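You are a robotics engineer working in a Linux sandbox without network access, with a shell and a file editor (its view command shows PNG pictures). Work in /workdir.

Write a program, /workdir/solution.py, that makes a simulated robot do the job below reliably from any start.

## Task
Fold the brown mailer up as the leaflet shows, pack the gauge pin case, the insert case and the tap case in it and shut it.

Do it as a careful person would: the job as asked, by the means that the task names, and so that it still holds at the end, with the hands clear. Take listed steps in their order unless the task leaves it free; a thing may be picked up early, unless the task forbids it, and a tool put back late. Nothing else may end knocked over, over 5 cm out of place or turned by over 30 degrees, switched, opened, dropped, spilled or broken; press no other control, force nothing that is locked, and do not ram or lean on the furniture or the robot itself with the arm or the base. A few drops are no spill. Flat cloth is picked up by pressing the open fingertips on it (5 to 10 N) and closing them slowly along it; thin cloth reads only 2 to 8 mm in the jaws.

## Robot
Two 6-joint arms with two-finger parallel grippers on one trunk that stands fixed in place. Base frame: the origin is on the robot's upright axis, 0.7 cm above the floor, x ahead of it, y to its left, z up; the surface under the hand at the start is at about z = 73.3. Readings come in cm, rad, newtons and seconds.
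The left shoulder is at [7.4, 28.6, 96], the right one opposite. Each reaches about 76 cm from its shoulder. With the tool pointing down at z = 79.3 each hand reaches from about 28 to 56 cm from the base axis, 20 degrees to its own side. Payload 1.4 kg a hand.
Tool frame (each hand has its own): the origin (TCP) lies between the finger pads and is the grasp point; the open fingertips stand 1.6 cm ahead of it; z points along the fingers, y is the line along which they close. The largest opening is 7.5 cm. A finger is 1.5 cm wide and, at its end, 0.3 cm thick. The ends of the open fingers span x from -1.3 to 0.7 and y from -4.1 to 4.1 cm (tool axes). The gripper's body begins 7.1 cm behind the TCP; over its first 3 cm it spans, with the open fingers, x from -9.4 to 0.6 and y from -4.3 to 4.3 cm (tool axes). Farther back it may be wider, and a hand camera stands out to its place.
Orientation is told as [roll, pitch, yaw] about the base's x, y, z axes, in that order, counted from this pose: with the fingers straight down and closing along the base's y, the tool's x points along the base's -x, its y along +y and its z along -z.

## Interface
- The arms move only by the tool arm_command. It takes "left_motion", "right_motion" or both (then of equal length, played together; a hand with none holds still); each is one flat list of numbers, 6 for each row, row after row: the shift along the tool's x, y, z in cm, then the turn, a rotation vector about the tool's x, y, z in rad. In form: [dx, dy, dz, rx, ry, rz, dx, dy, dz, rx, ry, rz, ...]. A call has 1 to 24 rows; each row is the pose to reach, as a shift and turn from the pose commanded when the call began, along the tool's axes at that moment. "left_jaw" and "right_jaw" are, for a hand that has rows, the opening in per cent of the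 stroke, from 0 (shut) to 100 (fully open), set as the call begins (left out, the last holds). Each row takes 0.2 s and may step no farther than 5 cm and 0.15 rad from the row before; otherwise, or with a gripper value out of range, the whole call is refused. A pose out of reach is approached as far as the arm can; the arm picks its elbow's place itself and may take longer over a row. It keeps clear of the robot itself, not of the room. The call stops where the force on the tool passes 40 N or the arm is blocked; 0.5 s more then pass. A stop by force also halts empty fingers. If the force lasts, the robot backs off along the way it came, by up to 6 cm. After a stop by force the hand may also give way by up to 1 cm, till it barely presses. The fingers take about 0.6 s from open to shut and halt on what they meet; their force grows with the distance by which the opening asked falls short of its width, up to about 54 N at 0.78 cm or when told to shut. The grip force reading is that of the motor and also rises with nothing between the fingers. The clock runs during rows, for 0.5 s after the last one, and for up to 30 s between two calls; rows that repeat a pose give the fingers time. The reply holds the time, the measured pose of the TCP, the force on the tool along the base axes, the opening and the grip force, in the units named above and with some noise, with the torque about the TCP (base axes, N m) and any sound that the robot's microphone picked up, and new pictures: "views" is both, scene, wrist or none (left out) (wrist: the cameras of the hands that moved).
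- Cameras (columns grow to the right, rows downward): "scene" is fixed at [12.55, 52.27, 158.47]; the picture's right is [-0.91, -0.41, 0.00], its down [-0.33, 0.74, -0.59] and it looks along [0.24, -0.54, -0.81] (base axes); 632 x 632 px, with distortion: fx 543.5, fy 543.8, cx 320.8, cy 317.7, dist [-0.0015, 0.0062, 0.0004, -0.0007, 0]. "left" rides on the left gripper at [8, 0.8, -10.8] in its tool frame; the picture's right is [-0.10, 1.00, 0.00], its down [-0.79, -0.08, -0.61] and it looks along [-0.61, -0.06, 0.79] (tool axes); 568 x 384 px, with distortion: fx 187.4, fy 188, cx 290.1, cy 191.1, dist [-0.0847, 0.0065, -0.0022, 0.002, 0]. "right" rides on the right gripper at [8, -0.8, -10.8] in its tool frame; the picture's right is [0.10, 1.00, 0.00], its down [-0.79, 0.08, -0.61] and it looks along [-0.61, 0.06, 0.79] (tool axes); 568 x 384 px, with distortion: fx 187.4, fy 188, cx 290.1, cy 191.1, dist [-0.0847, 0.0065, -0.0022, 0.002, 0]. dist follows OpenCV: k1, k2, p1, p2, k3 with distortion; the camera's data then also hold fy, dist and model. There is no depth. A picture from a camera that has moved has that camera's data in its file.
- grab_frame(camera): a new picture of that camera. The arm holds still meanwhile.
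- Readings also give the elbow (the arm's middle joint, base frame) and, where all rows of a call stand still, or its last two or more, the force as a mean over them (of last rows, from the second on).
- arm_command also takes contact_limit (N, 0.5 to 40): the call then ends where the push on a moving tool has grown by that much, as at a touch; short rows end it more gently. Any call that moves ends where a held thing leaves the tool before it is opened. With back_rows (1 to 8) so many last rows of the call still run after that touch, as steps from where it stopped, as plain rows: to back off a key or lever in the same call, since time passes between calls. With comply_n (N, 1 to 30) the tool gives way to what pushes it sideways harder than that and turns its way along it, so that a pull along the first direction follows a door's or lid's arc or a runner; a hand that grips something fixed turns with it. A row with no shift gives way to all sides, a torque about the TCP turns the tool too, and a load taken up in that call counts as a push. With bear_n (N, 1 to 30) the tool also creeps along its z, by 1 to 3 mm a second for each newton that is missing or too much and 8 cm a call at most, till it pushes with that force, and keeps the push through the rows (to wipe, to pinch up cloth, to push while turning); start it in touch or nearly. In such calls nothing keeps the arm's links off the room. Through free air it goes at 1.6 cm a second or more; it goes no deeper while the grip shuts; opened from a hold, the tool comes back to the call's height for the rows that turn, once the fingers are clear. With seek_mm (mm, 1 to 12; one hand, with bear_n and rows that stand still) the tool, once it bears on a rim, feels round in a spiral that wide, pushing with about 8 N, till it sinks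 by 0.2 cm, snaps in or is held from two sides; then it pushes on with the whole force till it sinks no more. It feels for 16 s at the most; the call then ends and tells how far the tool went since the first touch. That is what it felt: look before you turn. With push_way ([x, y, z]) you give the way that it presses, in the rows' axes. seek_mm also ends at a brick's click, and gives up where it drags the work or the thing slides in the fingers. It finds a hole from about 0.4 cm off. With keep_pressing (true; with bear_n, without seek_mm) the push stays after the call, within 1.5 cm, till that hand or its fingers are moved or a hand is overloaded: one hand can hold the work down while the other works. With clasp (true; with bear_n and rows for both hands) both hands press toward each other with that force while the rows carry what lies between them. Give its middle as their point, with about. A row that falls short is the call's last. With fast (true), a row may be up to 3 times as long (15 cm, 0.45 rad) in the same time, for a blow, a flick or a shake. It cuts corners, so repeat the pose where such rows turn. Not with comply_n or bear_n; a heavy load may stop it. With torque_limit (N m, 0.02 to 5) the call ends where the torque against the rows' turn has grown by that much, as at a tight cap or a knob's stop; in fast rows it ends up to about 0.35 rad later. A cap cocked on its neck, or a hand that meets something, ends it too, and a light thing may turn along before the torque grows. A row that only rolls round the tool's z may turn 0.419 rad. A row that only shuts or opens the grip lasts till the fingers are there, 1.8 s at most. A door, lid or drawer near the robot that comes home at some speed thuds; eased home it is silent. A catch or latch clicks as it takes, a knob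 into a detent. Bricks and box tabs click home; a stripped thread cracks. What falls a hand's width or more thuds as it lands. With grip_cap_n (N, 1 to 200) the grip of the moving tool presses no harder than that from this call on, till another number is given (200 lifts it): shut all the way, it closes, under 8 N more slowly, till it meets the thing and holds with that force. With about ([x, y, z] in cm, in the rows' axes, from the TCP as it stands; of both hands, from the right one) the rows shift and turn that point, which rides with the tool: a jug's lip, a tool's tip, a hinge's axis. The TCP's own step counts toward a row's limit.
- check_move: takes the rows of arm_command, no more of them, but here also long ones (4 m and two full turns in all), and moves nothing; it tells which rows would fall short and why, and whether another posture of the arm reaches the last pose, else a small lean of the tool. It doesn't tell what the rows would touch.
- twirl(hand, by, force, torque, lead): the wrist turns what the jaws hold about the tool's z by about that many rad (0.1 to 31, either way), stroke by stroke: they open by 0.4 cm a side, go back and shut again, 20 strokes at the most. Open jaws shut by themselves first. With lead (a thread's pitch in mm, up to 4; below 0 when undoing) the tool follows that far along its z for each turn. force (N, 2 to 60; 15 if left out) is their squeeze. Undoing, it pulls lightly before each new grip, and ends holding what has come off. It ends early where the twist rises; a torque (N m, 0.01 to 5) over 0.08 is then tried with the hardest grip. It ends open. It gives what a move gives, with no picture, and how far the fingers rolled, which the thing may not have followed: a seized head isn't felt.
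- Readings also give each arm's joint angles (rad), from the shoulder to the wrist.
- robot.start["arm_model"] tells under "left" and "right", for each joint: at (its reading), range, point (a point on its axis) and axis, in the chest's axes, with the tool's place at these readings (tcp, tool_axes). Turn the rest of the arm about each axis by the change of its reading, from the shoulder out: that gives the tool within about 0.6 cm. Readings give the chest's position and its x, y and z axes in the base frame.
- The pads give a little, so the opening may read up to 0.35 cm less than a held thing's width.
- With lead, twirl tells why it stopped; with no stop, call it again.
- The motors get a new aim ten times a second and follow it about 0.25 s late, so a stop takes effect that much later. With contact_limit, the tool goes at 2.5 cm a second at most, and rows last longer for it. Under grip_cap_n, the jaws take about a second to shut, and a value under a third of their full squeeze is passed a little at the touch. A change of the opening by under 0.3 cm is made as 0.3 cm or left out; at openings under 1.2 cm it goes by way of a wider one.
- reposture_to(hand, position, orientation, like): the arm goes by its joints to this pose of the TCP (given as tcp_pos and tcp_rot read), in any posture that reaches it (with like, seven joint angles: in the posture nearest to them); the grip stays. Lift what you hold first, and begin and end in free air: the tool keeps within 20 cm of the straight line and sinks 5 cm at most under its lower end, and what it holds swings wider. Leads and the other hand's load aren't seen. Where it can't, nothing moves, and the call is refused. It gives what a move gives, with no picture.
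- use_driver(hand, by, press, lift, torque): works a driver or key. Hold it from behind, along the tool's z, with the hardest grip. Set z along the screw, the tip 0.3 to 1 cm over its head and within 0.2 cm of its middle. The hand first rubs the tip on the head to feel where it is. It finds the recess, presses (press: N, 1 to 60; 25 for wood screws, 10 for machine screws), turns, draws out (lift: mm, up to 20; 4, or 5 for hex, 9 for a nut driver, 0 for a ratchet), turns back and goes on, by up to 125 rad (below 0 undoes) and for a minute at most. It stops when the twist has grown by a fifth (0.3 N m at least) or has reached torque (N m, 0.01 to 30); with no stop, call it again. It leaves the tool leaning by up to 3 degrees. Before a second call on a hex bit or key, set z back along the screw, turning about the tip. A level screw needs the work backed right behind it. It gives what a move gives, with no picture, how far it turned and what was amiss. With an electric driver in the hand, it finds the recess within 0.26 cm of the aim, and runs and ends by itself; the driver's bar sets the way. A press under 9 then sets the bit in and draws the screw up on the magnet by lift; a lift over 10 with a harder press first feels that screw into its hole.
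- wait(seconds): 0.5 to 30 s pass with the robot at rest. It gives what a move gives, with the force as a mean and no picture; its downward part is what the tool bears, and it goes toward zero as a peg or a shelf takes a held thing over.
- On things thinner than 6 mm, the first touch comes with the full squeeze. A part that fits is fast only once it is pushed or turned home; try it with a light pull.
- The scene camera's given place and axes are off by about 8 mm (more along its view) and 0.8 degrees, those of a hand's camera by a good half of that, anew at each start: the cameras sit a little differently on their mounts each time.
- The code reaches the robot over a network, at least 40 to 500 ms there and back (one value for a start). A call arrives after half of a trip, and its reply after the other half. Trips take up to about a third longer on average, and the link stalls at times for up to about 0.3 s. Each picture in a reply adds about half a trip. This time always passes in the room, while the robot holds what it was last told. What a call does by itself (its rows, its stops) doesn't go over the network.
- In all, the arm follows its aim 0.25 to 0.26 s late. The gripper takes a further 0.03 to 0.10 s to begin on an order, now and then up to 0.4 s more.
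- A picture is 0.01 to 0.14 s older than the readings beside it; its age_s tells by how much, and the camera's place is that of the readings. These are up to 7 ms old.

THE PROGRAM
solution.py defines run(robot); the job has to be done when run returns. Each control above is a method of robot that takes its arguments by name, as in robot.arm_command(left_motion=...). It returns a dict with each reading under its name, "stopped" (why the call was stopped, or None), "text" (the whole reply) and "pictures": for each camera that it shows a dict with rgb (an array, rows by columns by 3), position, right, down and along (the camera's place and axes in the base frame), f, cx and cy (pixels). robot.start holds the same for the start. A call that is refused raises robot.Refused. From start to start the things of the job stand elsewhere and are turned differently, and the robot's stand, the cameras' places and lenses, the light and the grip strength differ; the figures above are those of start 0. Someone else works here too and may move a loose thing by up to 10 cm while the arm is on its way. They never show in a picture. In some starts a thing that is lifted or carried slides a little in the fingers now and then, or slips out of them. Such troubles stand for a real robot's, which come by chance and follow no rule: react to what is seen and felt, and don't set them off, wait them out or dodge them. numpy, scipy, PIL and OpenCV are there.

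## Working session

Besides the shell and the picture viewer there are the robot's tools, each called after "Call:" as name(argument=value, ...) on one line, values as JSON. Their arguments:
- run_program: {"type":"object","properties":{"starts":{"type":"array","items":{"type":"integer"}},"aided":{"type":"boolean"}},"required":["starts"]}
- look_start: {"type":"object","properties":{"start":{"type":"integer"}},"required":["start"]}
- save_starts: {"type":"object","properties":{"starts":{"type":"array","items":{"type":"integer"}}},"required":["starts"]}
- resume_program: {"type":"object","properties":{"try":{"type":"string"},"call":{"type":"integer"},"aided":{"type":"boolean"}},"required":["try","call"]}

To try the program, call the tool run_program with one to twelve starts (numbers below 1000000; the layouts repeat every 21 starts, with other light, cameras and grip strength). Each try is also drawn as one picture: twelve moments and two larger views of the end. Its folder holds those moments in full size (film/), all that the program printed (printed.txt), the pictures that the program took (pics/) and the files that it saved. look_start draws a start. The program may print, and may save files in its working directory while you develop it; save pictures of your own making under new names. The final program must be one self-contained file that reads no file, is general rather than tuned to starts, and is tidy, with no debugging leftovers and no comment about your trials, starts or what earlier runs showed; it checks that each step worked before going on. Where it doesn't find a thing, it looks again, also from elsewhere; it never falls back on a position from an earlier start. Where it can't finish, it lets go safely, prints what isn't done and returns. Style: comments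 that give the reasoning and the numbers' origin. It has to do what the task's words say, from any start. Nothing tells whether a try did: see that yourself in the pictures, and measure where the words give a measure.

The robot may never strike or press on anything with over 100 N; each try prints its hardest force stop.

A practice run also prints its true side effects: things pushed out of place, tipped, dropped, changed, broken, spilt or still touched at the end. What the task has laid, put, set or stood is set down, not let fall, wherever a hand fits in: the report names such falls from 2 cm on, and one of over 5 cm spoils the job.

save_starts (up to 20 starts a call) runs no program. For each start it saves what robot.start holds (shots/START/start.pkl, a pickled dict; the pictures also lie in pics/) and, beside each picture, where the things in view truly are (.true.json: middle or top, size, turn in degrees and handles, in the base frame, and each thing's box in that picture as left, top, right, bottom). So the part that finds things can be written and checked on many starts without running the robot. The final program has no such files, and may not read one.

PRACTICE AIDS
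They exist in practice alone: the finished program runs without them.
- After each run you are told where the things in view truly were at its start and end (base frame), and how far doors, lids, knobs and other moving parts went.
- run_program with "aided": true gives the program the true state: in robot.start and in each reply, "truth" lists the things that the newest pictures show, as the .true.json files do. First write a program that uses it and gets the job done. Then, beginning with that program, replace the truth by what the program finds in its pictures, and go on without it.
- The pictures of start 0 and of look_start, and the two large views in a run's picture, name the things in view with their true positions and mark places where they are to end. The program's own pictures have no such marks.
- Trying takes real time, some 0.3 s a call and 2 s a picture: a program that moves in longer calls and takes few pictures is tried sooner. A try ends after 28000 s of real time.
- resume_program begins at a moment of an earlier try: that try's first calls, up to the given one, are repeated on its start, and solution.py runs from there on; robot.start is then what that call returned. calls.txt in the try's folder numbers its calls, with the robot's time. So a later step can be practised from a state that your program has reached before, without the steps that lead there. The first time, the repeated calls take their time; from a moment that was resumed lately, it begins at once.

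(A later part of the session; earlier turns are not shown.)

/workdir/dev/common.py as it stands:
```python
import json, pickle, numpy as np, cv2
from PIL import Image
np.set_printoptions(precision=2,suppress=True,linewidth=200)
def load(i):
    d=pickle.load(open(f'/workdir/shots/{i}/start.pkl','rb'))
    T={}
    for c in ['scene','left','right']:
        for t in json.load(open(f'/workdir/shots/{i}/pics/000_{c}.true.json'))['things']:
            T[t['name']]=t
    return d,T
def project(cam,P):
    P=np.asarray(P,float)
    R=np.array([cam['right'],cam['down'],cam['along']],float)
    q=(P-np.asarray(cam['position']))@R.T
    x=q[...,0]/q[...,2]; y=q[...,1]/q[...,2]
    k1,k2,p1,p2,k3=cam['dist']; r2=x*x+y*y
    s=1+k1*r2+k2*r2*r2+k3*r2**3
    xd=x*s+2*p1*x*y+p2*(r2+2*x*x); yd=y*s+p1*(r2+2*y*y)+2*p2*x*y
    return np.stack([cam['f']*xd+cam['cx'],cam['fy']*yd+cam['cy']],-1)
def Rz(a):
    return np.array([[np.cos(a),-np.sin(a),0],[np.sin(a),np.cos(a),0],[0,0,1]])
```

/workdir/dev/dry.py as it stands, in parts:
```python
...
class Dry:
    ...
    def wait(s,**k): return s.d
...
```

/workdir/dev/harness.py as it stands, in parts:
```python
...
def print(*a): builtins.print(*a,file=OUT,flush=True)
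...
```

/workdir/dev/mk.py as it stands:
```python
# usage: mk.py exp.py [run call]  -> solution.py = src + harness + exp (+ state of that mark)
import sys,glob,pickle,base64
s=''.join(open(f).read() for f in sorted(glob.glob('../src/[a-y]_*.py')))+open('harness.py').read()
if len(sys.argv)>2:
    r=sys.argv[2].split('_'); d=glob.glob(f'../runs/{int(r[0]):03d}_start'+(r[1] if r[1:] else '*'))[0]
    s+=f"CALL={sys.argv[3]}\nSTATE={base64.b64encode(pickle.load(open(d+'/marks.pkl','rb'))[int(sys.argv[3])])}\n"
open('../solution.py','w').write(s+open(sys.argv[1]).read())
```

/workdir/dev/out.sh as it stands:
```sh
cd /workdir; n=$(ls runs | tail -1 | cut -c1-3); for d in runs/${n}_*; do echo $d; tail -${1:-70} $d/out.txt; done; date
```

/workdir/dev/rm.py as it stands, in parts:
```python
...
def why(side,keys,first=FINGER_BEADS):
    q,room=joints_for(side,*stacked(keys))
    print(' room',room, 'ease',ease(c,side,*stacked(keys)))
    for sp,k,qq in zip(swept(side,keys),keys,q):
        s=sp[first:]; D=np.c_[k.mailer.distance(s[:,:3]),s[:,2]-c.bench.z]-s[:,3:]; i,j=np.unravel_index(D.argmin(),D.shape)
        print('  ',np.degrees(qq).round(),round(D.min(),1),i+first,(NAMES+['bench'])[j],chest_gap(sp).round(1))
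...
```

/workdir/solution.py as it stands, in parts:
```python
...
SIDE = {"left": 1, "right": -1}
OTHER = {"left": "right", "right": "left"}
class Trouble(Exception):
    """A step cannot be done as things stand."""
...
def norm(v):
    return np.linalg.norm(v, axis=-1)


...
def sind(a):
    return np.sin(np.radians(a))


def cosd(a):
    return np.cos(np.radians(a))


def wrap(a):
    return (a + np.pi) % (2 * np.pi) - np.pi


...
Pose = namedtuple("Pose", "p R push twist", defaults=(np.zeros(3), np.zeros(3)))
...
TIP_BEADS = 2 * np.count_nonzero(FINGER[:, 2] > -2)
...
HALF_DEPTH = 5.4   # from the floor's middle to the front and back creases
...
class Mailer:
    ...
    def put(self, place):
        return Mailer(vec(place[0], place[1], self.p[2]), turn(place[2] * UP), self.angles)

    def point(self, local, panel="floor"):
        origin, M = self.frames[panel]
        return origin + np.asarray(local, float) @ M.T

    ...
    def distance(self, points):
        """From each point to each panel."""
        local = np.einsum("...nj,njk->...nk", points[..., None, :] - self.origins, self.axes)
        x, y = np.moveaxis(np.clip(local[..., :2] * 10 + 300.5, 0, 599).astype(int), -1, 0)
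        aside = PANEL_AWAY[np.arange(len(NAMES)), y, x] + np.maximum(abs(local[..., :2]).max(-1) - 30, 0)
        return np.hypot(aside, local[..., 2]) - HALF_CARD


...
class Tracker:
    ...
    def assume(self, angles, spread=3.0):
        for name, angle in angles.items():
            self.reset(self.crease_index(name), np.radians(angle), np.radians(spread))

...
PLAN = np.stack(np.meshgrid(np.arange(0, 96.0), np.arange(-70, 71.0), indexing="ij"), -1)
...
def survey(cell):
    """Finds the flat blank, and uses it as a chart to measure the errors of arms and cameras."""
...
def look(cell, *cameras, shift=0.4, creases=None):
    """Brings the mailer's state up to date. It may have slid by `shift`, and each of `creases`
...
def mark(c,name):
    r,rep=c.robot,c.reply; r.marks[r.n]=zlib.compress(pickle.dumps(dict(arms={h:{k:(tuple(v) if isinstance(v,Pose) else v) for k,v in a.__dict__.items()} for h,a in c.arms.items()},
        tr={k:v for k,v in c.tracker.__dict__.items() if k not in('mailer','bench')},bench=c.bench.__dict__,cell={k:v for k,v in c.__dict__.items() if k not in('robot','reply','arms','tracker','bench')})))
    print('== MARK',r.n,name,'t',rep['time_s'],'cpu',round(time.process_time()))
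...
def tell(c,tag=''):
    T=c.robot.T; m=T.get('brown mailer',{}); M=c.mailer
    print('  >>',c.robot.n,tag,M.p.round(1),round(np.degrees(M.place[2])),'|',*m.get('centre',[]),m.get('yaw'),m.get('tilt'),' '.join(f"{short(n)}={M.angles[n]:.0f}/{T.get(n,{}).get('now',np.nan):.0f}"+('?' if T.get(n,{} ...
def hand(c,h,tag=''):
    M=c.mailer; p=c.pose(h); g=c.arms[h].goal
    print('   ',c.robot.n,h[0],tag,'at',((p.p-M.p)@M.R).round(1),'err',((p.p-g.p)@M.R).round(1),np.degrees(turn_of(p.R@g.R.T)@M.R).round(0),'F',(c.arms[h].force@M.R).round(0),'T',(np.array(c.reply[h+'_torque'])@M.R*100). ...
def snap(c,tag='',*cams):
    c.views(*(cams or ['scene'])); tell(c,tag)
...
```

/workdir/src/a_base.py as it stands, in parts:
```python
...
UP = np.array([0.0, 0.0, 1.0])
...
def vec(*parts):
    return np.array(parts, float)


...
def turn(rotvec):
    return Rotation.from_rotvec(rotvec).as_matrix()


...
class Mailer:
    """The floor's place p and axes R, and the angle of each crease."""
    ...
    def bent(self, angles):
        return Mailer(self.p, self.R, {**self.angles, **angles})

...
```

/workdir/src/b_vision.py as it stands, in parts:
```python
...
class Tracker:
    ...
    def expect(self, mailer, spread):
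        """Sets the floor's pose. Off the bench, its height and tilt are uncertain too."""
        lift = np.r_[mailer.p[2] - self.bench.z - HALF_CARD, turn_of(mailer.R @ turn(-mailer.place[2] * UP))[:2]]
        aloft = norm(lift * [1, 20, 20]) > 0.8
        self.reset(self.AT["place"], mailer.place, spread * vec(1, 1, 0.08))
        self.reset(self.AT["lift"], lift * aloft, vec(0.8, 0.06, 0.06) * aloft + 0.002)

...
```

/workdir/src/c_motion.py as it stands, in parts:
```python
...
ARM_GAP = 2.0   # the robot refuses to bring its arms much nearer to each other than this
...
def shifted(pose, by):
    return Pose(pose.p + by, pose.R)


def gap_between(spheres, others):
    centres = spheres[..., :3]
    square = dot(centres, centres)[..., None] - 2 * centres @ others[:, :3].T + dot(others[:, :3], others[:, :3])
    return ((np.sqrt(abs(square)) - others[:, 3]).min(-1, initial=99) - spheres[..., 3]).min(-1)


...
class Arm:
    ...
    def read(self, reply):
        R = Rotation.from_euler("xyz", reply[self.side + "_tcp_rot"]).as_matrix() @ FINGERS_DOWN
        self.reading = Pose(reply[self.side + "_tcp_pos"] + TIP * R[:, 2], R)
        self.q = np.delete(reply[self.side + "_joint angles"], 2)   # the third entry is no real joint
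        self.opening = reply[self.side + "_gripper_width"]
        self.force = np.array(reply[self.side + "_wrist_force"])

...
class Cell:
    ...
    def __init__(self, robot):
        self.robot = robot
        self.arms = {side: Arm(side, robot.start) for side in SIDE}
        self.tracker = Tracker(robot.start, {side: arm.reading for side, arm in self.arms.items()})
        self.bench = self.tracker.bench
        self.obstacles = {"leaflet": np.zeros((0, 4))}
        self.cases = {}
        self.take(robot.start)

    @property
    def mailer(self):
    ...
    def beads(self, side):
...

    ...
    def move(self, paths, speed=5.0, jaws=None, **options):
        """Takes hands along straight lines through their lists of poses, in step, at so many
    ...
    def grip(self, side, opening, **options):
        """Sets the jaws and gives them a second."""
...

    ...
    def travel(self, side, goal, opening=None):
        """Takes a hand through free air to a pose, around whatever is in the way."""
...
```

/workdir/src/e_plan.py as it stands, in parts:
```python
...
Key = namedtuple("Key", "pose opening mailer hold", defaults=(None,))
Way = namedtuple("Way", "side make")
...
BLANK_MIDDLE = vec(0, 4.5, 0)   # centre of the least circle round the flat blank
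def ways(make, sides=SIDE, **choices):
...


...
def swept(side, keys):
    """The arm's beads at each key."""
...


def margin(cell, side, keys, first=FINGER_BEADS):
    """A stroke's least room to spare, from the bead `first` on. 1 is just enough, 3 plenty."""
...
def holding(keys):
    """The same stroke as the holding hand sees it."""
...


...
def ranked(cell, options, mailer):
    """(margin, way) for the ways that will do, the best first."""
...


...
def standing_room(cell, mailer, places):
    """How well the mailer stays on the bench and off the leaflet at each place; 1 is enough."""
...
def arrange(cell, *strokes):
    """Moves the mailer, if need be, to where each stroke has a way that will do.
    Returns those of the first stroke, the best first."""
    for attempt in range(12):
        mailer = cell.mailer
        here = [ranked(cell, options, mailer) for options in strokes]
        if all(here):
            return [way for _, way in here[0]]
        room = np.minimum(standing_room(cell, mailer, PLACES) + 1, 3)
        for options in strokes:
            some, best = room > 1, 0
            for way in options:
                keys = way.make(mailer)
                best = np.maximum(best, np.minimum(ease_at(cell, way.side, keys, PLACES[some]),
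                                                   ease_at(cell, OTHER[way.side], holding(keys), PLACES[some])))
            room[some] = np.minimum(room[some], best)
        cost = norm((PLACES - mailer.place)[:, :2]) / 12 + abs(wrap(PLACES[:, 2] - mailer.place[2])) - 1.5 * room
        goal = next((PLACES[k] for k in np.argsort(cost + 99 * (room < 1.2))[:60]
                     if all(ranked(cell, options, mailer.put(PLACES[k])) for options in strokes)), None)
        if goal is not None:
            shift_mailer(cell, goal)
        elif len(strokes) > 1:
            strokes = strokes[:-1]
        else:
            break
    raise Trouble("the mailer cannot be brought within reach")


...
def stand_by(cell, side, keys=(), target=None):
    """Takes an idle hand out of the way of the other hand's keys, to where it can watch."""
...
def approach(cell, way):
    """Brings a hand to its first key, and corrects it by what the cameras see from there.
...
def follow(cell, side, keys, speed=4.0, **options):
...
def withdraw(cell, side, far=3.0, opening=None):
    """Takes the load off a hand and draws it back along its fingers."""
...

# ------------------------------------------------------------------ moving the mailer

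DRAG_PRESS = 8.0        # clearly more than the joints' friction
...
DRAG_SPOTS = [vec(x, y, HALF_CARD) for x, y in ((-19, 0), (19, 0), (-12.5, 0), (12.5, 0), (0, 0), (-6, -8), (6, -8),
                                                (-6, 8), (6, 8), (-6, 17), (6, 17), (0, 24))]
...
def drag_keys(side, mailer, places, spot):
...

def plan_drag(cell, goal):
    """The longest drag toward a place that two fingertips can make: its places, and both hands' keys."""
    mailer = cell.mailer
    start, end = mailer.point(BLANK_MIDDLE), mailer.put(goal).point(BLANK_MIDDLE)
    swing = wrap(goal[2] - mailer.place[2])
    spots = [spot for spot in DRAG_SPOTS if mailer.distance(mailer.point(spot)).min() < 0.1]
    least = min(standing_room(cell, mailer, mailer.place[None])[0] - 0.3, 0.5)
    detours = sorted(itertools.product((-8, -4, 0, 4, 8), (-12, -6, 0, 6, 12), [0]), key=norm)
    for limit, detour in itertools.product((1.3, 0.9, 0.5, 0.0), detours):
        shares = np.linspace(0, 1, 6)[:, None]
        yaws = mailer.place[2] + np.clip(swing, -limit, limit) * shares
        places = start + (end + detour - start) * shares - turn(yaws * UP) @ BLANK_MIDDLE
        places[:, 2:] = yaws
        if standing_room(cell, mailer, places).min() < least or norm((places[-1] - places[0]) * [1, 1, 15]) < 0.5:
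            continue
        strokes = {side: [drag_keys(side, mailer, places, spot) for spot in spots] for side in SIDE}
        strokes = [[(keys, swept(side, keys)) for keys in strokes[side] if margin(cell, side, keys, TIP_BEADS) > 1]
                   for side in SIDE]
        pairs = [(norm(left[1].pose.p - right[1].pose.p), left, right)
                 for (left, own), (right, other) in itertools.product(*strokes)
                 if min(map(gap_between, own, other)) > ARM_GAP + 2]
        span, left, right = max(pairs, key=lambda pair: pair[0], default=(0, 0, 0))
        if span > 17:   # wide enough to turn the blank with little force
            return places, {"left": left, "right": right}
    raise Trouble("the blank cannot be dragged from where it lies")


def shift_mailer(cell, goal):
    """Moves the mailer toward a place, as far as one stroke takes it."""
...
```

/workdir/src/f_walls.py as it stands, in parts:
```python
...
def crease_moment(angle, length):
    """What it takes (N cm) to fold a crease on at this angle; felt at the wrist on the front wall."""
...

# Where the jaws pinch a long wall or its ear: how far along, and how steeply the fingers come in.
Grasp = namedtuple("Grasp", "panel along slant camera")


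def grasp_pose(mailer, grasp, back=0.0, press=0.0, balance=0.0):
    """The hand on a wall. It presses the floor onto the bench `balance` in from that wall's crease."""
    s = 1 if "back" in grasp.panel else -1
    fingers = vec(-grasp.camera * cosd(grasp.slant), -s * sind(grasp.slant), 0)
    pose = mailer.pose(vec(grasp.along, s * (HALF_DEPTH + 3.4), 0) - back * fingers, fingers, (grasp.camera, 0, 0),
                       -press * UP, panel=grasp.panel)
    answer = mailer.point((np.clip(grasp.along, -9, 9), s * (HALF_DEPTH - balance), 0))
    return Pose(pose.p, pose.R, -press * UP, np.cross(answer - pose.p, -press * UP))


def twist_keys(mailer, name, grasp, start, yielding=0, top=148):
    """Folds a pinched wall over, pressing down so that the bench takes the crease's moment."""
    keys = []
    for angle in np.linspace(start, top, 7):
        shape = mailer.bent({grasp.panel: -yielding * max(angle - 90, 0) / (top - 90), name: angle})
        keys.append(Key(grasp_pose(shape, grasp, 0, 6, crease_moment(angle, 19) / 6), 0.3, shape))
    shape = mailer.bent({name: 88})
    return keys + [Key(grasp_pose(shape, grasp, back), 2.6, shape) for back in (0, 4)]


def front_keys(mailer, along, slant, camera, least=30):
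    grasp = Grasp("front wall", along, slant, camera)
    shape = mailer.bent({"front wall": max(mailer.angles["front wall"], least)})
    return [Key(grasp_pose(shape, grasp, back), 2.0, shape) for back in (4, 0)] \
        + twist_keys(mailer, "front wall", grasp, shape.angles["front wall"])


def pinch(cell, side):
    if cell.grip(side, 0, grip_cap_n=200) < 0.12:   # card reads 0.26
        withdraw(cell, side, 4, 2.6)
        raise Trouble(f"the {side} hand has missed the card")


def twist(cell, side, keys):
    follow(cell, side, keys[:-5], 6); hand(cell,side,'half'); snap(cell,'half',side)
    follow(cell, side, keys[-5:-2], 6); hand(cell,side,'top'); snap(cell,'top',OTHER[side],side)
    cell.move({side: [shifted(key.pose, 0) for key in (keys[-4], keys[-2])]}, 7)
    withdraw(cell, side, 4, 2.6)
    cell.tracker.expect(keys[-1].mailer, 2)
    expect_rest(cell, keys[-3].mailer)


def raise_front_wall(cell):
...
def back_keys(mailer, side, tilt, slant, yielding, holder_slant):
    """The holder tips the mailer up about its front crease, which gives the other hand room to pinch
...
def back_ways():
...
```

View /workdir/start0/pics/000_scene.png

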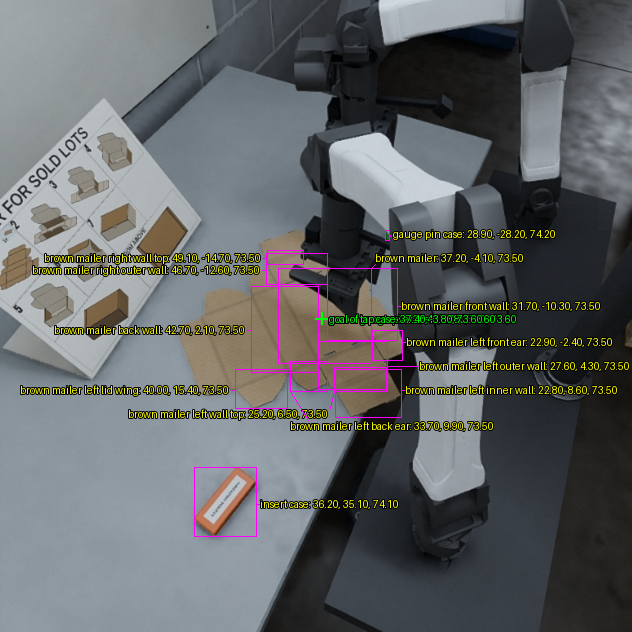

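```bash
cd /workdir/dev && cat > t.py <<'E'
exec(open('rm.py').read())
A={'front wall':86}
for pl in ((42,0,-90),(40,-4,-60)):
  m=Mailer(vec(pl[0],pl[1],74.15),turn(np.radians(pl[2])*UP),A)
  k=back_keys(m,'left',40,42,30,60); print(pl)
  why('left',k); why('right',holding(k)); print([round(g,1) for g in map(gap_between, swept('left',k[:2]), swept('right',holding(k)))])
E
python t.py
```

```text
(42, 0, -90)
 room [-0.97 -0.61 -0.51 -0.43 -0.33 -0.28  0.36  0.7   0.59  0.4   0.23  0.07  0.71  0.63] ease -9.667548410746818
   [  1.  85.  14. 131.  41. -89.] 5.3 45 left lid wing 5.7
   [  7.  87.  14. 123.  37. -82.] -0.4 45 left lid wing 5.2
   [  7.  88.  14. 117.  37. -81.] -0.5 45 left lid wing 5.2
   [  7.  88.  14. 112.  38. -81.] -0.6 45 left lid wing 5.0
   [  7.  89.  14. 107.  38. -80.] -0.5 45 left lid wing 4.9
   [  8.  90.  14. 104.  38. -80.] -0.0 45 left lid wing 4.8
   [  8.  64.  59.  67.  40. -78.] 0.5 41 left lid wing 9.3
   [  9.  47.  90.  37.  42. -76.] 0.5 41 left lid wing 12.1
   [ 10.  39. 106.  20.  44. -84.] 0.5 41 left lid wing 13.3
   [ 12.  34. 118.   6.  47. -95.] 0.7 41 left lid wing 14.0
   [  14.   31.  129.  -10.   52. -105.] 1.0 41 left lid wing 14.4
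   [  17.   31.  139.  -29.   59. -114.] 1.0 37 left lid wing 11.4
   [  9.  45.  93.  34.  43. -76.] 0.5 41 left lid wing 12.3
   [  5.  43.  91.  43.  42. -82.] 4.2 40 left lid wing 12.7
 room [0.37 0.37] ease -0.22517589450114706
   [ 51.  29. 154. -54.  99. -55.] 4.5 38 front wall 0.8
   [ 51.  29. 154. -54.  99. -55.] 4.5 38 front wall 0.8
[np.float64(22.5), np.float64(18.2)]
(40, -4, -60)
 room [0.43 0.41 0.46 0.51 0.55 0.58 0.77 0.62 0.51 0.44 0.4  0.4  0.6  0.54] ease 1.2261618057128487
   [ -3.  38.  96.  61.  26. -49.] 8.1 41 left lid wing 13.4
   [  8.  37. 108.  28.  26. -24.] 0.5 41 left lid wing 13.6
   [  8.  38. 108.  24.  28. -25.] 0.5 41 left lid wing 13.4
   [  8.  39. 110.  18.  31. -26.] 0.5 41 left lid wing 13.3
   [  9.  39. 113.  12.  34. -26.] 0.5 41 left lid wing 13.2
   [  9.  40. 115.   8.  35. -26.] 0.5 41 left lid wing 13.1
   [ 14.  30. 128.  -7.  46. -25.] 0.5 41 left lid wing 14.4
   [ 21.  23. 139. -22.  59. -27.] 0.5 41 left lid wing 12.3
   [ 27.  21. 146. -31.  69. -36.] 0.5 41 left lid wing 9.3
   [ 33.  21. 150. -37.  78. -48.] 0.7 41 left lid wing 6.9
   [ 40.  23. 152. -42.  90. -59.] 1.0 41 left lid wing 4.6
   [ 48.  27. 152. -46. 103. -69.] 1.0 37 left lid wing 2.2
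   [ 22.  23. 141. -24.  61. -27.] 0.5 41 left lid wing 11.7
   [ 18.  13. 144. -16.  59. -30.] 4.2 40 left lid wing 11.2
 room [0.29 0.29] ease 2.944464338349164
   [  18.   24.  157.  -39.   52. -101.] 4.5 38 front wall 5.0
   [  18.   24.  157.  -39.   52. -101.] 4.5 38 front wall 5.0
[np.float64(28.8), np.float64(21.6)]
```

```bash
cd /workdir && python - <<'E'
import re
s=open('src/e_plan.py').read()
a=s.index('def plan_drag(cell, goal):')
s=s[:a]+'''def legs_toward(cell, goal):
    """Rows of places that lead toward a goal and keep the mailer on the bench, the longest first."""
    mailer = cell.mailer
    start, end = mailer.point(BLANK_MIDDLE), mailer.put(goal).point(BLANK_MIDDLE)
    swing = wrap(goal[2] - mailer.place[2])
    least = min(standing_room(cell, mailer, mailer.place[None])[0] - 0.3, 0.5)
    detours = sorted(itertools.product((-8, -4, 0, 4, 8), (-12, -6, 0, 6, 12), [0]), key=norm)
    for limit, detour in [(2.4, detours[0]), *itertools.product((1.3, 0.9, 0.5, 0.0), detours)]:
        shares = np.linspace(0, 1, 6)[:, None]
        yaws = mailer.place[2] + np.clip(swing, -limit, limit) * shares
        places = start + (end + detour - start) * shares - turn(yaws * UP) @ BLANK_MIDDLE
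        places[:, 2:] = yaws
        if standing_room(cell, mailer, places).min() >= least and norm((places[-1] - places[0]) * [1, 1, 15]) > 0.5:
            yield places


def plan_drag(cell, goal):
    """The longest drag toward a place that two fingertips can make: its places, and both hands' keys."""
    mailer = cell.mailer
    spots = [spot for spot in DRAG_SPOTS if mailer.distance(mailer.point(spot)).min() < 0.1]
    for places in legs_toward(cell, goal):
        strokes = {side: [drag_keys(side, mailer, places, spot) for spot in spots] for side in SIDE}
        strokes = [[(keys, swept(side, keys)) for keys in strokes[side] if margin(cell, side, keys, TIP_BEADS) > 1]
                   for side in SIDE]
        pairs = [(norm(left[1].pose.p - right[1].pose.p), left, right)
                 for (left, own), (right, other) in itertools.product(*strokes)
                 if min(map(gap_between, own, other)) > ARM_GAP + 2]
        span, left, right = max(pairs, key=lambda pair: pair[0], default=(0, 0, 0))
        if span > 17:   # wide enough to turn the blank with little force
            return places, {"left": left, "right": right}
    raise Trouble("the blank cannot be dragged from where it lies")


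def drag(cell, goal):
    places, strokes = plan_drag(cell, goal)
    print('  drag',cell.mailer.place*[1,1,57.3],places[-1]*[1,1,57.3],'goal',goal*[1,1,57.3])
    for side in sorted(SIDE, key=lambda side: -gap_between(swept(side, strokes[side])[0], cell.beads(OTHER[side]))):
        cell.travel(side, strokes[side][0].pose, 0)
    look(cell)
    if norm((cell.mailer.place - places[0]) * [1, 1, 0]) + 20 * abs(wrap(cell.mailer.place - places[0])[2]) < 1.5:
        cell.move({side: [key.pose for key in keys] for side, keys in strokes.items()}, 7)
        cell.tracker.expect(cell.mailer.put(places[-1]), 2)
        look(cell, shift=4)
        tell(cell,f'dragged {cell.match:.2f}')


def carry_keys(mailer, places, along, slant, camera):
    grasp = Grasp("front wall", along, slant, camera)
    shapes = [mailer, mailer, *map(mailer.put, places[1:]), mailer.put(places[-1])]
    return [Key(grasp_pose(shape, grasp, back), 2.6, shape) for shape, back in zip(shapes, [4] + [0] * len(places) + [4])]


def carry(cell, goal):
    """Once the front wall stands, one hand slides the mailer by it."""
    for places in legs_toward(cell, goal):
        options = ways(partial(carry_keys, places=places), slant=(75, 60, 90), along=(-4, 4), camera=(-1, 1))
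        for _, way in ranked(cell, options, cell.mailer)[:1]:
            print('  carry',way.side,{k:v for k,v in way.make.keywords.items() if k!='places'},places[-1]*[1,1,57.3],'goal',goal*[1,1,57.3])
            stand_by(cell, OTHER[way.side], way.make(cell.mailer))
            keys = approach(cell, way)
            follow(cell, way.side, keys[1:2])
            pinch(cell, way.side)
            follow(cell, way.side, keys[2:-1], 8); hand(cell,way.side,'carried')
            withdraw(cell, way.side, 4, 2.6)
            cell.tracker.expect(keys[-1].mailer, 2)
            look(cell, shift=3)
            tell(cell,f'carried {cell.match:.2f}')
            return
    raise Trouble("the mailer cannot be carried from where it stands")
'''
s=s.replace("            shift_mailer(cell, goal)\n","            (carry if mailer.angles[\"front wall\"] > 70 else drag)(cell, goal)\n")
s=s.replace('''# ------------------------------------------------------------------ moving the mailer
''','''# Where the jaws pinch a long wall or its ear: how far along, and how steeply the fingers come in.
Grasp = namedtuple("Grasp", "panel along slant camera")


def grasp_pose(mailer, grasp, back=0.0, press=0.0, balance=0.0):
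    """The hand on a wall. It presses the floor onto the bench `balance` in from that wall's crease."""
    s = 1 if "back" in grasp.panel else -1
    fingers = vec(-grasp.camera * cosd(grasp.slant), -s * sind(grasp.slant), 0)
    pose = mailer.pose(vec(grasp.along, s * (HALF_DEPTH + 3.4), 0) - back * fingers, fingers, (grasp.camera, 0, 0),
                       panel=grasp.panel)
    answer = mailer.point((np.clip(grasp.along, -9, 9), s * (HALF_DEPTH - balance), 0))
    return Pose(pose.p, pose.R, -press * UP, np.cross(answer - pose.p, -press * UP))


def pinch(cell, side):
    if cell.grip(side, 0, grip_cap_n=200) < 0.12:   # card reads 0.26
        withdraw(cell, side, 4, 2.6)
        raise Trouble(f"the {side} hand has missed the card")


def riding(pose, panel, before, after):
    """A pose that keeps its place on a panel while the mailer changes."""
    origin, M = before.frames[panel]
    return after.pose((pose.p - origin) @ M, pose.R[:, 2] @ M, pose.R[:, 0] @ M, panel=panel)


def take_hold(cell, way):
    """The other hand pinches the front wall where a stroke wants it held."""
    def make(mailer):
        key = way.make(mailer)[0]
        pose = riding(key.hold, "front wall", key.mailer, mailer)
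        return [Key(shifted(pose, -back * pose.R[:, 2]), 2.6, mailer) for back in (4, 0)]

    holder = OTHER[way.side]
    stand_by(cell, way.side, make(cell.mailer) + holding(way.make(cell.mailer)))
    follow(cell, holder, approach(cell, Way(holder, make))[1:])
    pinch(cell, holder)


# ------------------------------------------------------------------ moving the mailer
''')
open('src/e_plan.py','w').write(s)
f=open('src/f_walls.py').read()
a=f.index('# Where the jaws pinch a long wall'); b=f.index('def twist_keys')
f=f[:a]+f[b:]
a=f.index('def pinch('); b=f.index('def twist(')
f=f[:a]+f[b:]
f+='''

def raise_back_wall(cell):
    way = arrange(cell, back_ways())[0]; print('  back',way.side,way.make.keywords)
    side, holder = way.side, OTHER[way.side]
    take_hold(cell, way)
    keys = way.make(cell.mailer)
    follow(cell, holder, holding(keys)[:1]); hand(cell,holder,'tipped')
    cell.tracker.expect(keys[0].mailer, 1)
    cell.tracker.assume({name: cell.mailer.angles[name] for name in ("front wall", "back wall", "lid")}, 5)
    look(cell, shift=1.5); tell(cell,f'tipped {cell.match:.2f}')
    reach = approach(cell, Way(side, lambda mailer: [
        Key(riding(key.pose, side + " back ear", key.mailer, mailer), key.opening, mailer) for key in keys[:2]]))
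    tell(cell,f'near {cell.match:.2f}')
    follow(cell, side, reach[1:]); hand(cell,side,'in')
    pinch(cell, side)
    withdraw(cell, holder, 4, 2.6)
    stand_by(cell, holder, keys); snap(cell,'alone',holder,side)
    twist(cell, side, keys[2:])
    cell.tracker.assume({f"{side} back ear": -8 for side in SIDE}, 10)
    cell.tracker.assume({"lid": 0}, 6)
    look(cell, shift=2, creases={"back wall": (40, 105)})
    tell(cell,f'{cell.match:.2f}')
'''
open('src/f_walls.py','w').write(f)
c=open('src/c_motion.py').read()
c=c.replace("        self.cases = {}\n","        self.cases = {}\n        self.free = np.ones(PLAN.shape[:2], bool)   # where on the bench things may lie\n        self.match = 0.0                            # how much of the mailer's outline the last look found\n")
open('src/c_motion.py','w').write(c)
E
cat > dev/x5.py <<'E'
def main(c):
    if 'STATE' not in globals():
        survey(c); tell(c,'survey'); mark(c,'surveyed')
    for k in range(5):
        if c.mailer.angles['front wall']>78: break
        raise_front_wall(c); mark(c,'front')
    raise_back_wall(c)
E
cd dev && python mk.py x5.py 20_3 21 && cat >> ../solution.py <<'E'
E
time python dry.py 3; tail -30 ../tmp/out.txt
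```

```text
  pry right {'lean': 12, 'along': 5, 'camera': 1}
    39 r press at [10.4 -8.5 -4.4] err [ 5.4 -0.6 -4.6] [ -2. -11.  -0.] F [ 0. -0. -0.] T [ 0. -1.  4.] w 7.494137515082405
    40 r squeeze 0.1 at [10.4 -8.5 -4.4] err [ 5.4 -0.6 -4.6] [ -2. -11.  -0.] F [ 0. -0. -0.] T [ 0. -1.  4.] w 0.26
    41 r top at [ 8.4 -3.4 -6.8] err [  3.4   2.7 -10. ] [15. -2.  7.] F [ 0. -0. -0.] T [ 0. -1.  4.] w 0.26
  >> 42 top [48.1 -4.3 74.4] -140 | None None 
  >> 47 0.86 [48.  -4.4 74.5] -140 | None None FW=37/nan?
== MARK 47 front t 37.6 cpu 5
  fold right {'slant': 60, 'along': -5, 'camera': 1}
    55 r in at [-5.  -8.1  2.1] err [ 0.  0. -0.] [-0. -0.  0.] F [ 0. -0. -0.] T [ 0. -1.  4.] w 2.0
    57 r half at [-2.8 -5.6  0.1] err [ 2.2 -0.4 -3.3] [-1. -6. -0.] F [ 0. -0. -0.] T [ 0. -1.  4.] w 0.26
  >> 58 half [48.  -4.5 74.5] -140 | None None FW=38/nan?
    59 r top at [-3.7 -2.2 -1.7] err [ 1.3  0.3 -3.5] [ 3. -5. -1.] F [ 0. -0. -0.] T [ 0. -1.  4.] w 0.26
  >> 61 top [48.  -4.5 74.5] -140 | None None FW=38/nan?
  >> 68 0.75 [48.  -4.7 74.5] -140 | None None FW=88/nan? LFE=-7/nan?
== MARK 68 front t 65.2 cpu 6
  carry left {'slant': 75, 'along': -4, 'camera': 1} [  46.     -8.   -130.01] goal [  46.     -8.   -130.01]
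    78 l carried at [ 0.7 -4.9  3.4] err [-0.   0.1 -0. ] [0. 0. 0.] F [ 1.  0. -0.] T [5. 3. 0.] w 0.26
  >> 84 carried 0.89 [46.1 -8.1 74.6] -130 | None None FW=88/nan? LFE=-7/nan?
  back right {'side': 'right', 'yielding': 30, 'tilt': 50, 'slant': 42, 'holder_slant': 60}
    94 l tipped at [-4.8 -8.9  0.3] err [ 0.2 -0.8 -1.8] [-2. -1.  0.] F [ 1.  0. -0.] T [5. 2. 0.] w 0.26
  >> 97 tipped 0.87 [44.7 -6.9 78.8] -130 | None None FW=87/nan? LFE=-6/nan?
  >> 102 near 0.83 [44.7 -7.1 78.8] -130 | None None FW=87/nan? LFE=-6/nan?
    103 r in at [12.6  8.6 -0.2] err [ 0.1 -0.2 -0.1] [-0. -0.  0.] F [ 0. -0.  0.] T [-0.  2.  4.] w 3.4999999999999996
  >> 110 alone [44.7 -7.1 78.8] -130 | None None FW=87/nan? LFE=-6/nan?
    111 r half at [15.1  0.8 -6. ] err [ 2.6 -2.8 -0.5] [-3. -5.  4.] F [ 0. -0.  0.] T [-0.  2.  4.] w 0.26
  >> 112 half [44.7 -7.1 78.8] -130 | None None FW=87/nan? LFE=-6/nan?
    113 r top at [14.9 -0.9 -5.2] err [ 2.9 -3.2 -0.7] [-4. -4.  6.] F [ 0. -0.  0.] T [-0.  2.  4.] w 0.26
  >> 115 top [44.7 -7.1 78.8] -130 | None None FW=87/nan? LFE=-6/nan?
  >> 122 0.80 [46.2 -8.4 74.6] -130 | None None FW=87/nan? BW=86/nan? RBE=-5/nan? LFE=-6/nan? LBE=-3/nan?
== MARK 122 end t 134.5 cpu 13
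real	0m10.463s
user	0m12.520s
sys	0m0.188s
```

Call:
resume_program(try="020_start3", call=21, aided=true)

```text
start 3: the program ran to its end; ended at 170 s after 93 calls; force stops 0; side effects: lot mailer front is still touched; picture: runs/025_start3/film.png
truly, at the start (base frame, cm): brown mailer middle [42.0, 0.8, 74.2], turned -110.0 degrees; gauge pin case middle [44.8, -24.6, 74.9], turned -126.0 degrees; brown mailer inside top [42.4, 0.6, 74.4], turned -110.0 degrees; insert case middle [55.7, 45.8, 74.9], turned -39.0 degrees; tap case middle [61.0, -29.6, 74.9], turned -155.0 degrees; brown mailer front wall middle [34.2, 3.6, 74.2], turned to 0.0 degrees (shut 90.0, open 0.0); brown mailer left front ear middle [38.4, 14.7, 74.2], turned to -0.0 degrees (shut 90.0, open 0.0); brown mailer right front ear middle [30.3, -7.6, 74.2], turned to -0.0 degrees (shut 90.0, open 0.0); brown mailer left outer wall middle [46.4, 12.8, 74.2], turned to -0.0 degrees (shut 90.0, open 0.0); brown mailer left wall top middle [47.5, 15.8, 74.2], turned to 0.0 degrees (shut 90.0, open 0.0); brown mailer right outer wall middle [37.7, -11.2, 74.2], turned to -0.0 degrees (shut 90.0, open 0.0); brown mailer left inner wall middle [48.6, 18.8, 74.2], turned to 0.0 degrees (shut 90.0, open 0.0); brown mailer right wall top middle [36.6, -14.3, 74.2], turned to 0.0 degrees (shut 90.0, open 0.0); brown mailer back wall middle [49.8, -2.1, 74.2], turned to -0.0 degrees (shut 90.0, open 0.0); brown mailer right inner wall middle [35.5, -17.2, 74.2], turned to 0.0 degrees (shut 90.0, open 0.0); brown mailer left back ear middle [53.7, 9.1, 74.2], turned to 0.0 degrees (shut 90.0, open 0.0)
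truly, at the end (base frame, cm): brown mailer middle [46.9, -4.6, 74.9], turned -134.0 degrees; gauge pin case middle [44.7, -25.4, 74.9], turned -131.0 degrees; brown mailer inside top [47.2, -4.8, 75.1], turned -134.0 degrees; insert case middle [55.7, 45.8, 74.9], turned -39.0 degrees; tap case middle [61.0, -29.8, 74.9], turned -157.0 degrees; brown mailer front wall middle [41.2, 0.9, 75.6], turned to 35.7 degrees (shut 90.0, open 0.0); brown mailer left front ear middle [49.5, 9.4, 75.5], turned to -1.1 degrees (shut 90.0, open 0.0); brown mailer left outer wall middle [55.7, 4.6, 74.9], turned to 0.2 degrees (shut 90.0, open 0.0); brown mailer left wall top middle [58.0, 7.0, 74.9], turned to 0.0 degrees (shut 90.0, open 0.0); brown mailer left inner wall middle [60.2, 9.3, 74.9], turned to -0.0 degrees (shut 90.0, open 0.0); brown mailer right lid wing middle [51.2, -23.7, 76.9], turned to 0.2 degrees (shut 90.0, open 0.0); brown mailer right back ear middle [44.5, -18.8, 75.9], turned to 0.6 degrees (shut 90.0, open 0.0); brown mailer right front ear middle [33.1, -7.7, 75.5], turned to -1.1 degrees (shut 90.0, open 0.0); brown mailer left back ear middle [61.0, -1.6, 75.9], turned to 0.7 degrees (shut 90.0, open 0.0); brown mailer back wall middle [52.9, -10.3, 75.9], turned to -0.3 degrees (shut 90.0, open 0.0); brown mailer right wall top middle [35.8, -16.1, 75.0], turned to 0.0 degrees (shut 90.0, open 0.0)
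truly, parts that move: brown mailer front wall turns from 90 (shut) to 0 (open) degrees: 0 at the start, 0 to 142 on the way, 35.7 at the end; brown mailer left front ear turns from 90 (shut) to 0 (open) degrees: -0 at the start, -8.2 to 0.1 on the way, -1.1 at the end; brown mailer right front ear turns from 90 (shut) to 0 (open) degrees: -0 at the start, -8.2 to -0 on the way, -1.1 at the end; brown mailer left outer wall turns from 90 (shut) to 0 (open) degrees: -0 at the start, -0 to 0.8 on the way, 0.2 at the end; brown mailer left wall top turns from 90 (shut) to 0 (open) degrees: 0 at the start, 0 to 0 on the way, 0 at the end; brown mailer right outer wall turns from 90 (shut) to 0 (open) degrees: -0 at the start, -0 to 0.6 on the way, 0.6 at the end; brown mailer left inner wall turns from 90 (shut) to 0 (open) degrees: 0 at the start, 0 to 0 on the way, -0 at the end; brown mailer right wall top turns from 90 (shut) to 0 (open) degrees: 0 at the start, 0 to 0 on the way, 0 at the end
```

```bash
sh /workdir/dev/out.sh
```

```text
runs/025_start3
  drag [  41.62    1.09 -109.77] [  48.     -4.   -140.01] goal [  48.     -4.   -140.01]
  >> 31 dragged 0.96 [46.9 -4.  74.3] -133 | 47.3 -4.4 74.2 -133.0 0 
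  pry right {'lean': 12, 'along': 5, 'camera': 1}
    43 r press at [ 5.3 -8.2 -0. ] err [ 0.3 -0.3 -0.2] [-1. -1.  0.] F [-1.  2. 21.] T [-22. -14.  14.] w 7.48
    44 r squeeze 13.8 at [ 5.4 -8.3 -0.1] err [ 0.4 -0.5 -0.3] [-1. -1.  0.] F [-2. -0. 21.] T [ 63. -10.   2.] w 6.28
    45 r top at [ 5.6 -6.5  2.2] err [ 0.6 -0.4 -1. ] [ 1. -2.  2.] F [ 3. -6. 21.] T [31. -1. 10.] w 5.38
  >> 46 top [46.8 -4.  74.3] -133 | 47.1 -4.2 74.2 -133.0 0 FW=0/64
  >> 51 0.91 [46.9 -4.  74.3] -133 | 47.3 -4.3 74.2 -133.0 0 FW=25/28
== MARK 51 front t 87.3 cpu 3
  fold right {'slant': 60, 'along': -5, 'camera': 1}
    59 r in at [-4.8 -8.4  1.8] err [ 0.2 -0.   0.1] [ 0. -0. -0.] F [7. 1. 2.] T [ 8. -1. -9.] w 2.14
    61 r half at [-5.  -5.7  3.1] err [ 0.  -0.2 -0.3] [-0. -0.  0.] F [ 7. -2.  7.] T [29. 30. -1.] w 0.25
  >> 62 half [46.9 -4.  74.3] -133 | 47.4 -4.2 74.2 -133.0 0 FW=25/88
    63 r top at [-5.4 -2.4  2.2] err [-0.4  0.1  0.4] [2. 0. 0.] F [ 6. -6. 10.] T [ 70. -31.  27.] w 0.27
  >> 65 top [46.9 -4.  74.3] -133 | 47.8 -4.1 74.5 -133.0 2 FW=25/142 RFE=0/-8 LFE=-0/-8
  >> 72 0.95 [47.  -4.2 74.3] -133 | 47.4 -4.5 74.2 -133.0 0 FW=74/74 RFE=-6/-1
== MARK 72 front t 115.8 cpu 4
  fold right {'slant': 60, 'along': 5, 'camera': 1}
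    81 r in at [ 5.2 -6.6  3.3] err [ 0.2 -0.2  0. ] [-0. -0. -0.] F [ 6. -2.  1.] T [-4. -8. -4.] w 1.95
    83 r half at [ 5.1 -4.1  3.1] err [ 0.1  0.  -0.1] [ 0. -0. -0.] F [ 4. -3.  6.] T [ 8. -2. -3.] w 0.25
  >> 84 half [47.  -4.2 74.2] -133 | 47.4 -4.4 74.2 -133.0 0 FW=74/111
    85 r top at [ 4.6 -2.3  2.1] err [-0.4  0.2  0.3] [2. 0. 0.] F [ 2. -5. 11.] T [ 63. -38.   6.] w 0.27
  >> 87 top [47.  -4.2 74.2] -133 | 48.1 -4.3 74.4 -134.0 2 FW=74/142 RFE=-2/-8 LFE=-3/-8
  >> 94 0.92 [47.  -4.  74.2] -133 | 47.4 -4.3 74.2 -133.0 0 FW=79/78
== MARK 94 front t 143.7 cpu 4
  back right {'side': 'right', 'yielding': 30, 'tilt': 50, 'slant': 42, 'holder_slant': 60}
    107 l tipped at [-5.  -8.5  1.5] err [-0.  -0.1 -0.1] [-1. -0. -0.] F [0. 1. 3.] T [-7.  7.  8.] w 0.25
  >> 110 tipped 0.12 [47.3 -2.8 78.8] -126 | 46.9 -4.6 74.9 -134.0 7 FW=75/36
Traceback (most recent call last):
  File "solution.py", line 1602, in run
    try: main(c); mark(c,'end')
         ~~~~^^^
  File "solution.py", line 1626, in main
    raise_back_wall(c)
    ~~~~~~~~~~~~~~~^^^
  File "solution.py", line 1548, in raise_back_wall
    reach = approach(cell, Way(side, lambda mailer: [
  File "solution.py", line 1260, in approach
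    raise Trouble("the mailer is not where it was")
<run_path>.Trouble: the mailer is not where it was

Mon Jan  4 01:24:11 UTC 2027
```

```bash
cd /workdir/dev && cat > x7.py <<'E'
def main(c):
    s='right'; g=Grasp('front wall',5,60,1)
    def P(a,back=0,lift=0): return shifted(grasp_pose(c.mailer.bent({'front wall':a}),g,back),lift*UP)
    def K(a): return grasp_pose(c.mailer.bent({'front wall':a}),g,0,8,1.4*crease_moment(a,19)/8)
    c.move({s:[P(80)]},6); pinch(c,s)
    def rest(tag):
        c.move({s:[P(110),P(84)]},9); c.grip(s,3); snap(c,tag,s); pinch(c,s)
    c.move({s:[K(a) for a in (100,120,135,146)]},9); snap(c,'top',s); hand(c,s); rest('once')
    for k in range(3):
        c.move({s:[K(a) for a in (100,120,135,146)]+[P(110),P(84)]},9)
    rest('thrice more')
    c.move({s:[K(a) for a in (100,120,135,146)]},9); c.robot.wait(seconds=30); snap(c,'top',s); hand(c,s); rest('30s')
    c.move({s:[K(a) for a in (100,120,135,146)]},9); c.robot.wait(seconds=30); c.robot.wait(seconds=30);c.robot.wait(seconds=30); snap(c,'top',s); hand(c,s); rest('90s')
    for a in (65,50,40,30):
        c.move({s:[P(a)]},6); snap(c,f'wall {a}',s); hand(c,s)
    c.move({s:[P(30,0,6)]},6); snap(c,'lift',s,'scene','left'); hand(c,s)
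    c.move({s:[P(15,0,6)]},6); snap(c,'lift 15',s); hand(c,s)
    c.move({s:[P(40,0,3),P(50),P(80)]},6);  c.grip(s,3); snap(c,'back',s)
E
python mk.py x7.py 25_3 94
```

```text
(no output)
```

Call:
resume_program(try="025_start3", call=94, aided=true)

```text
start 3: the program ran to its end; ended at 330 s after 48 calls; force stops 0; side effects: none; picture: runs/026_start3/film.png
truly, at the start (base frame, cm): brown mailer middle [42.0, 0.8, 74.2], turned -110.0 degrees; gauge pin case middle [44.8, -24.6, 74.9], turned -126.0 degrees; brown mailer inside top [42.4, 0.6, 74.4], turned -110.0 degrees; insert case middle [55.7, 45.8, 74.9], turned -39.0 degrees; tap case middle [61.0, -29.6, 74.9], turned -155.0 degrees; brown mailer front wall middle [34.2, 3.6, 74.2], turned to 0.0 degrees (shut 90.0, open 0.0); brown mailer left front ear middle [38.4, 14.7, 74.2], turned to -0.0 degrees (shut 90.0, open 0.0); brown mailer right front ear middle [30.3, -7.6, 74.2], turned to -0.0 degrees (shut 90.0, open 0.0); brown mailer left outer wall middle [46.4, 12.8, 74.2], turned to -0.0 degrees (shut 90.0, open 0.0); brown mailer left wall top middle [47.5, 15.8, 74.2], turned to 0.0 degrees (shut 90.0, open 0.0); brown mailer right outer wall middle [37.7, -11.2, 74.2], turned to -0.0 degrees (shut 90.0, open 0.0); brown mailer left inner wall middle [48.6, 18.8, 74.2], turned to 0.0 degrees (shut 90.0, open 0.0); brown mailer right wall top middle [36.6, -14.3, 74.2], turned to 0.0 degrees (shut 90.0, open 0.0); brown mailer back wall middle [49.8, -2.1, 74.2], turned to -0.0 degrees (shut 90.0, open 0.0); brown mailer right inner wall middle [35.5, -17.2, 74.2], turned to 0.0 degrees (shut 90.0, open 0.0); brown mailer left back ear middle [53.7, 9.1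, 74.2], turned to 0.0 degrees (shut 90.0, open 0.0)
truly, at the end (base frame, cm): brown mailer middle [48.3, -4.6, 74.8], turned -133.0 degrees; gauge pin case middle [44.7, -25.5, 74.9], turned -131.0 degrees; brown mailer inside top [48.6, -4.9, 75.0], turned -133.0 degrees; insert case middle [55.7, 45.8, 74.9], turned -39.0 degrees; tap case middle [61.1, -30.0, 74.9], turned -158.0 degrees; brown mailer right front ear middle [35.9, -9.0, 77.9], turned to -5.4 degrees (shut 90.0, open 0.0); brown mailer front wall middle [44.1, -0.5, 77.6], turned to 82.0 degrees (shut 90.0, open 0.0); brown mailer right outer wall middle [39.6, -13.9, 75.4], turned to 0.4 degrees (shut 90.0, open 0.0); brown mailer right wall top middle [37.4, -16.2, 75.6], turned to 0.0 degrees (shut 90.0, open 0.0); brown mailer right inner wall middle [35.2, -18.6, 75.7], turned to 0.0 degrees (shut 90.0, open 0.0); brown mailer right back ear middle [46.1, -18.8, 75.7], turned to 3.3 degrees (shut 90.0, open 0.0); brown mailer back wall middle [54.4, -10.3, 75.0], turned to 0.1 degrees (shut 90.0, open 0.0); brown mailer left front ear middle [52.1, 8.2, 76.9], turned to -5.2 degrees (shut 90.0, open 0.0); brown mailer left outer wall middle [57.0, 4.7, 74.4], turned to 1.8 degrees (shut 90.0, open 0.0); brown mailer left wall top middle [59.3, 7.0, 74.3], turned to 0.4 degrees (shut 90.0, open 0.0); brown mailer left back ear middle [62.4, -1.6, 74.5], turned to 0.7 degrees (shut 90.0, open 0.0)
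truly, parts that move: brown mailer front wall turns from 90 (shut) to 0 (open) degrees: 0 at the start, 0 to 144.6 on the way, 82 at the end; brown mailer left front ear turns from 90 (shut) to 0 (open) degrees: -0 at the start, -18.6 to 0.1 on the way, -5.2 at the end; brown mailer right front ear turns from 90 (shut) to 0 (open) degrees: -0 at the start, -18.6 to -0 on the way, -5.4 at the end; brown mailer left outer wall turns from 90 (shut) to 0 (open) degrees: -0 at the start, -0 to 1.8 on the way, 1.8 at the end; brown mailer left wall top turns from 90 (shut) to 0 (open) degrees: 0 at the start, 0 to 0.4 on the way, 0.4 at the end; brown mailer right outer wall turns from 90 (shut) to 0 (open) degrees: -0 at the start, -0 to 0.9 on the way, 0.4 at the end; brown mailer left inner wall turns from 90 (shut) to 0 (open) degrees: 0 at the start, 0 to 0.2 on the way, 0.2 at the end; brown mailer right wall top turns from 90 (shut) to 0 (open) degrees: 0 at the start, 0 to 0 on the way, 0 at the end
```

```bash
sh /workdir/dev/out.sh
```

```text
runs/026_start3
  >> 98 top [47.  -4.  74.2] -133 | 48.0 -4.4 74.2 -134.0 0 FW=79/142 RFE=-1/-8 LFE=-2/-8
    98 r  at [ 5.  -2.3  1.8] err [-0.   0.3 -0.1] [ 2. -0. -0.] F [ 6. -6. 12.] T [ 64.  14. -37.] w 0.27
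  >> 101 once [47.  -4.  74.2] -133 | 47.4 -3.9 74.2 -132.0 0 FW=79/80
  >> 108 thrice more [47.  -4.  74.2] -133 | 47.5 -3.9 74.2 -132.0 0 FW=79/81
  >> 112 top [47.  -4.  74.2] -133 | 47.8 -4.1 74.2 -133.0 0 FW=79/144 RFE=-1/-18 LFE=-2/-18
    112 r  at [ 4.9 -2.3  2.1] err [-0.1  0.3  0.2] [ 2. -0.  0.] F [ 4. -6. 11.] T [ 64.  -3. -25.] w 0.29
  >> 115 30s [47.  -4.  74.2] -133 | 47.5 -3.9 74.2 -132.0 0 FW=79/84 RFE=-1/-7 LFE=-2/-7
  >> 121 top [47.  -4.  74.2] -133 | 47.7 -4.2 74.2 -134.0 0 FW=79/145 RFE=-1/-19 LFE=-2/-19
    121 r  at [ 5.  -2.2  2. ] err [-0.   0.4  0.1] [ 1. -0. -0.] F [ 4. -4. 12.] T [ 48.  -1. -23.] w 0.27
  >> 124 90s [47.  -4.  74.2] -133 | 47.5 -4.0 74.2 -133.0 0 FW=79/84 RFE=-1/-8 LFE=-2/-8
  >> 127 wall 65 [47.  -4.  74.2] -133 | 47.7 -3.8 74.3 -132.0 0 FW=79/65 RFE=-1/-8 LFE=-2/-8
    127 r  at [ 4.5 -7.3  3.7] err [-0.5 -0.5  0.6] [-1.  1.  1.] F [-0. -1.  5.] T [-14. -16.  -5.] w 0.25
  >> 129 wall 50 [47.  -4.  74.2] -133 | 47.9 -4.0 74.4 -132.0 2 FW=79/52 RFE=-1/-6 LFE=-2/-6
    129 r  at [ 4.5 -8.1  3.2] err [-0.5 -0.5  0.6] [-0.  1.  1.] F [ 4. -0.  4.] T [ -5. -24.  -7.] w 0.25
  >> 131 wall 40 [47.  -4.  74.2] -133 | 48.0 -4.1 75.3 -133.0 11 FW=79/51 RFE=-1/-5 LFE=-2/-5
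    131 r  at [ 4.5 -8.4  2.8] err [-0.5 -0.4  0.6] [-1.  1.  1.] F [3. 1. 4.] T [-11. -12.   1.] w 0.25
  >> 133 wall 30 [47.  -4.  74.2] -133 | 47.9 -4.0 76.2 -133.0 21 FW=79/51 RFE=-1/-3 LFE=-2/-3
    133 r  at [ 4.5 -8.8  2.2] err [-0.5 -0.4  0.5] [-0.  1.  0.] F [4. 1. 4.] T [-12.  -5.   3.] w 0.25
  >> 137 lift [47.  -4.  74.2] -133 | 47.8 -4.2 81.7 -133.0 21 FW=79/51 RFE=-1/-5 LFE=-2/-5
    137 r  at [ 4.7 -8.6  7.9] err [-0.3 -0.3  0.2] [-0.  1.  0.] F [-5. -0. -4.] T [-15.   5.  -4.] w 0.25
  >> 139 lift 15 [47.  -4.  74.2] -133 | 47.6 -3.5 82.6 -132.0 35 FW=79/51 RFE=-1/-5 LFE=-2/-5
    139 r  at [ 4.7 -9.   6.5] err [-0.3 -0.3 -0.4] [-2. -1.  1.] F [ 0. -1.  2.] T [-19.  -9.   8.] w 0.25
  >> 142 back [47.  -4.  74.2] -133 | 48.3 -4.6 74.8 -133.0 3 FW=79/82 RFE=-1/-5 RBE=0/3 LFE=-2/-5
== MARK 142 end t 329.6 cpu 1
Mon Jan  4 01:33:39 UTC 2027
```

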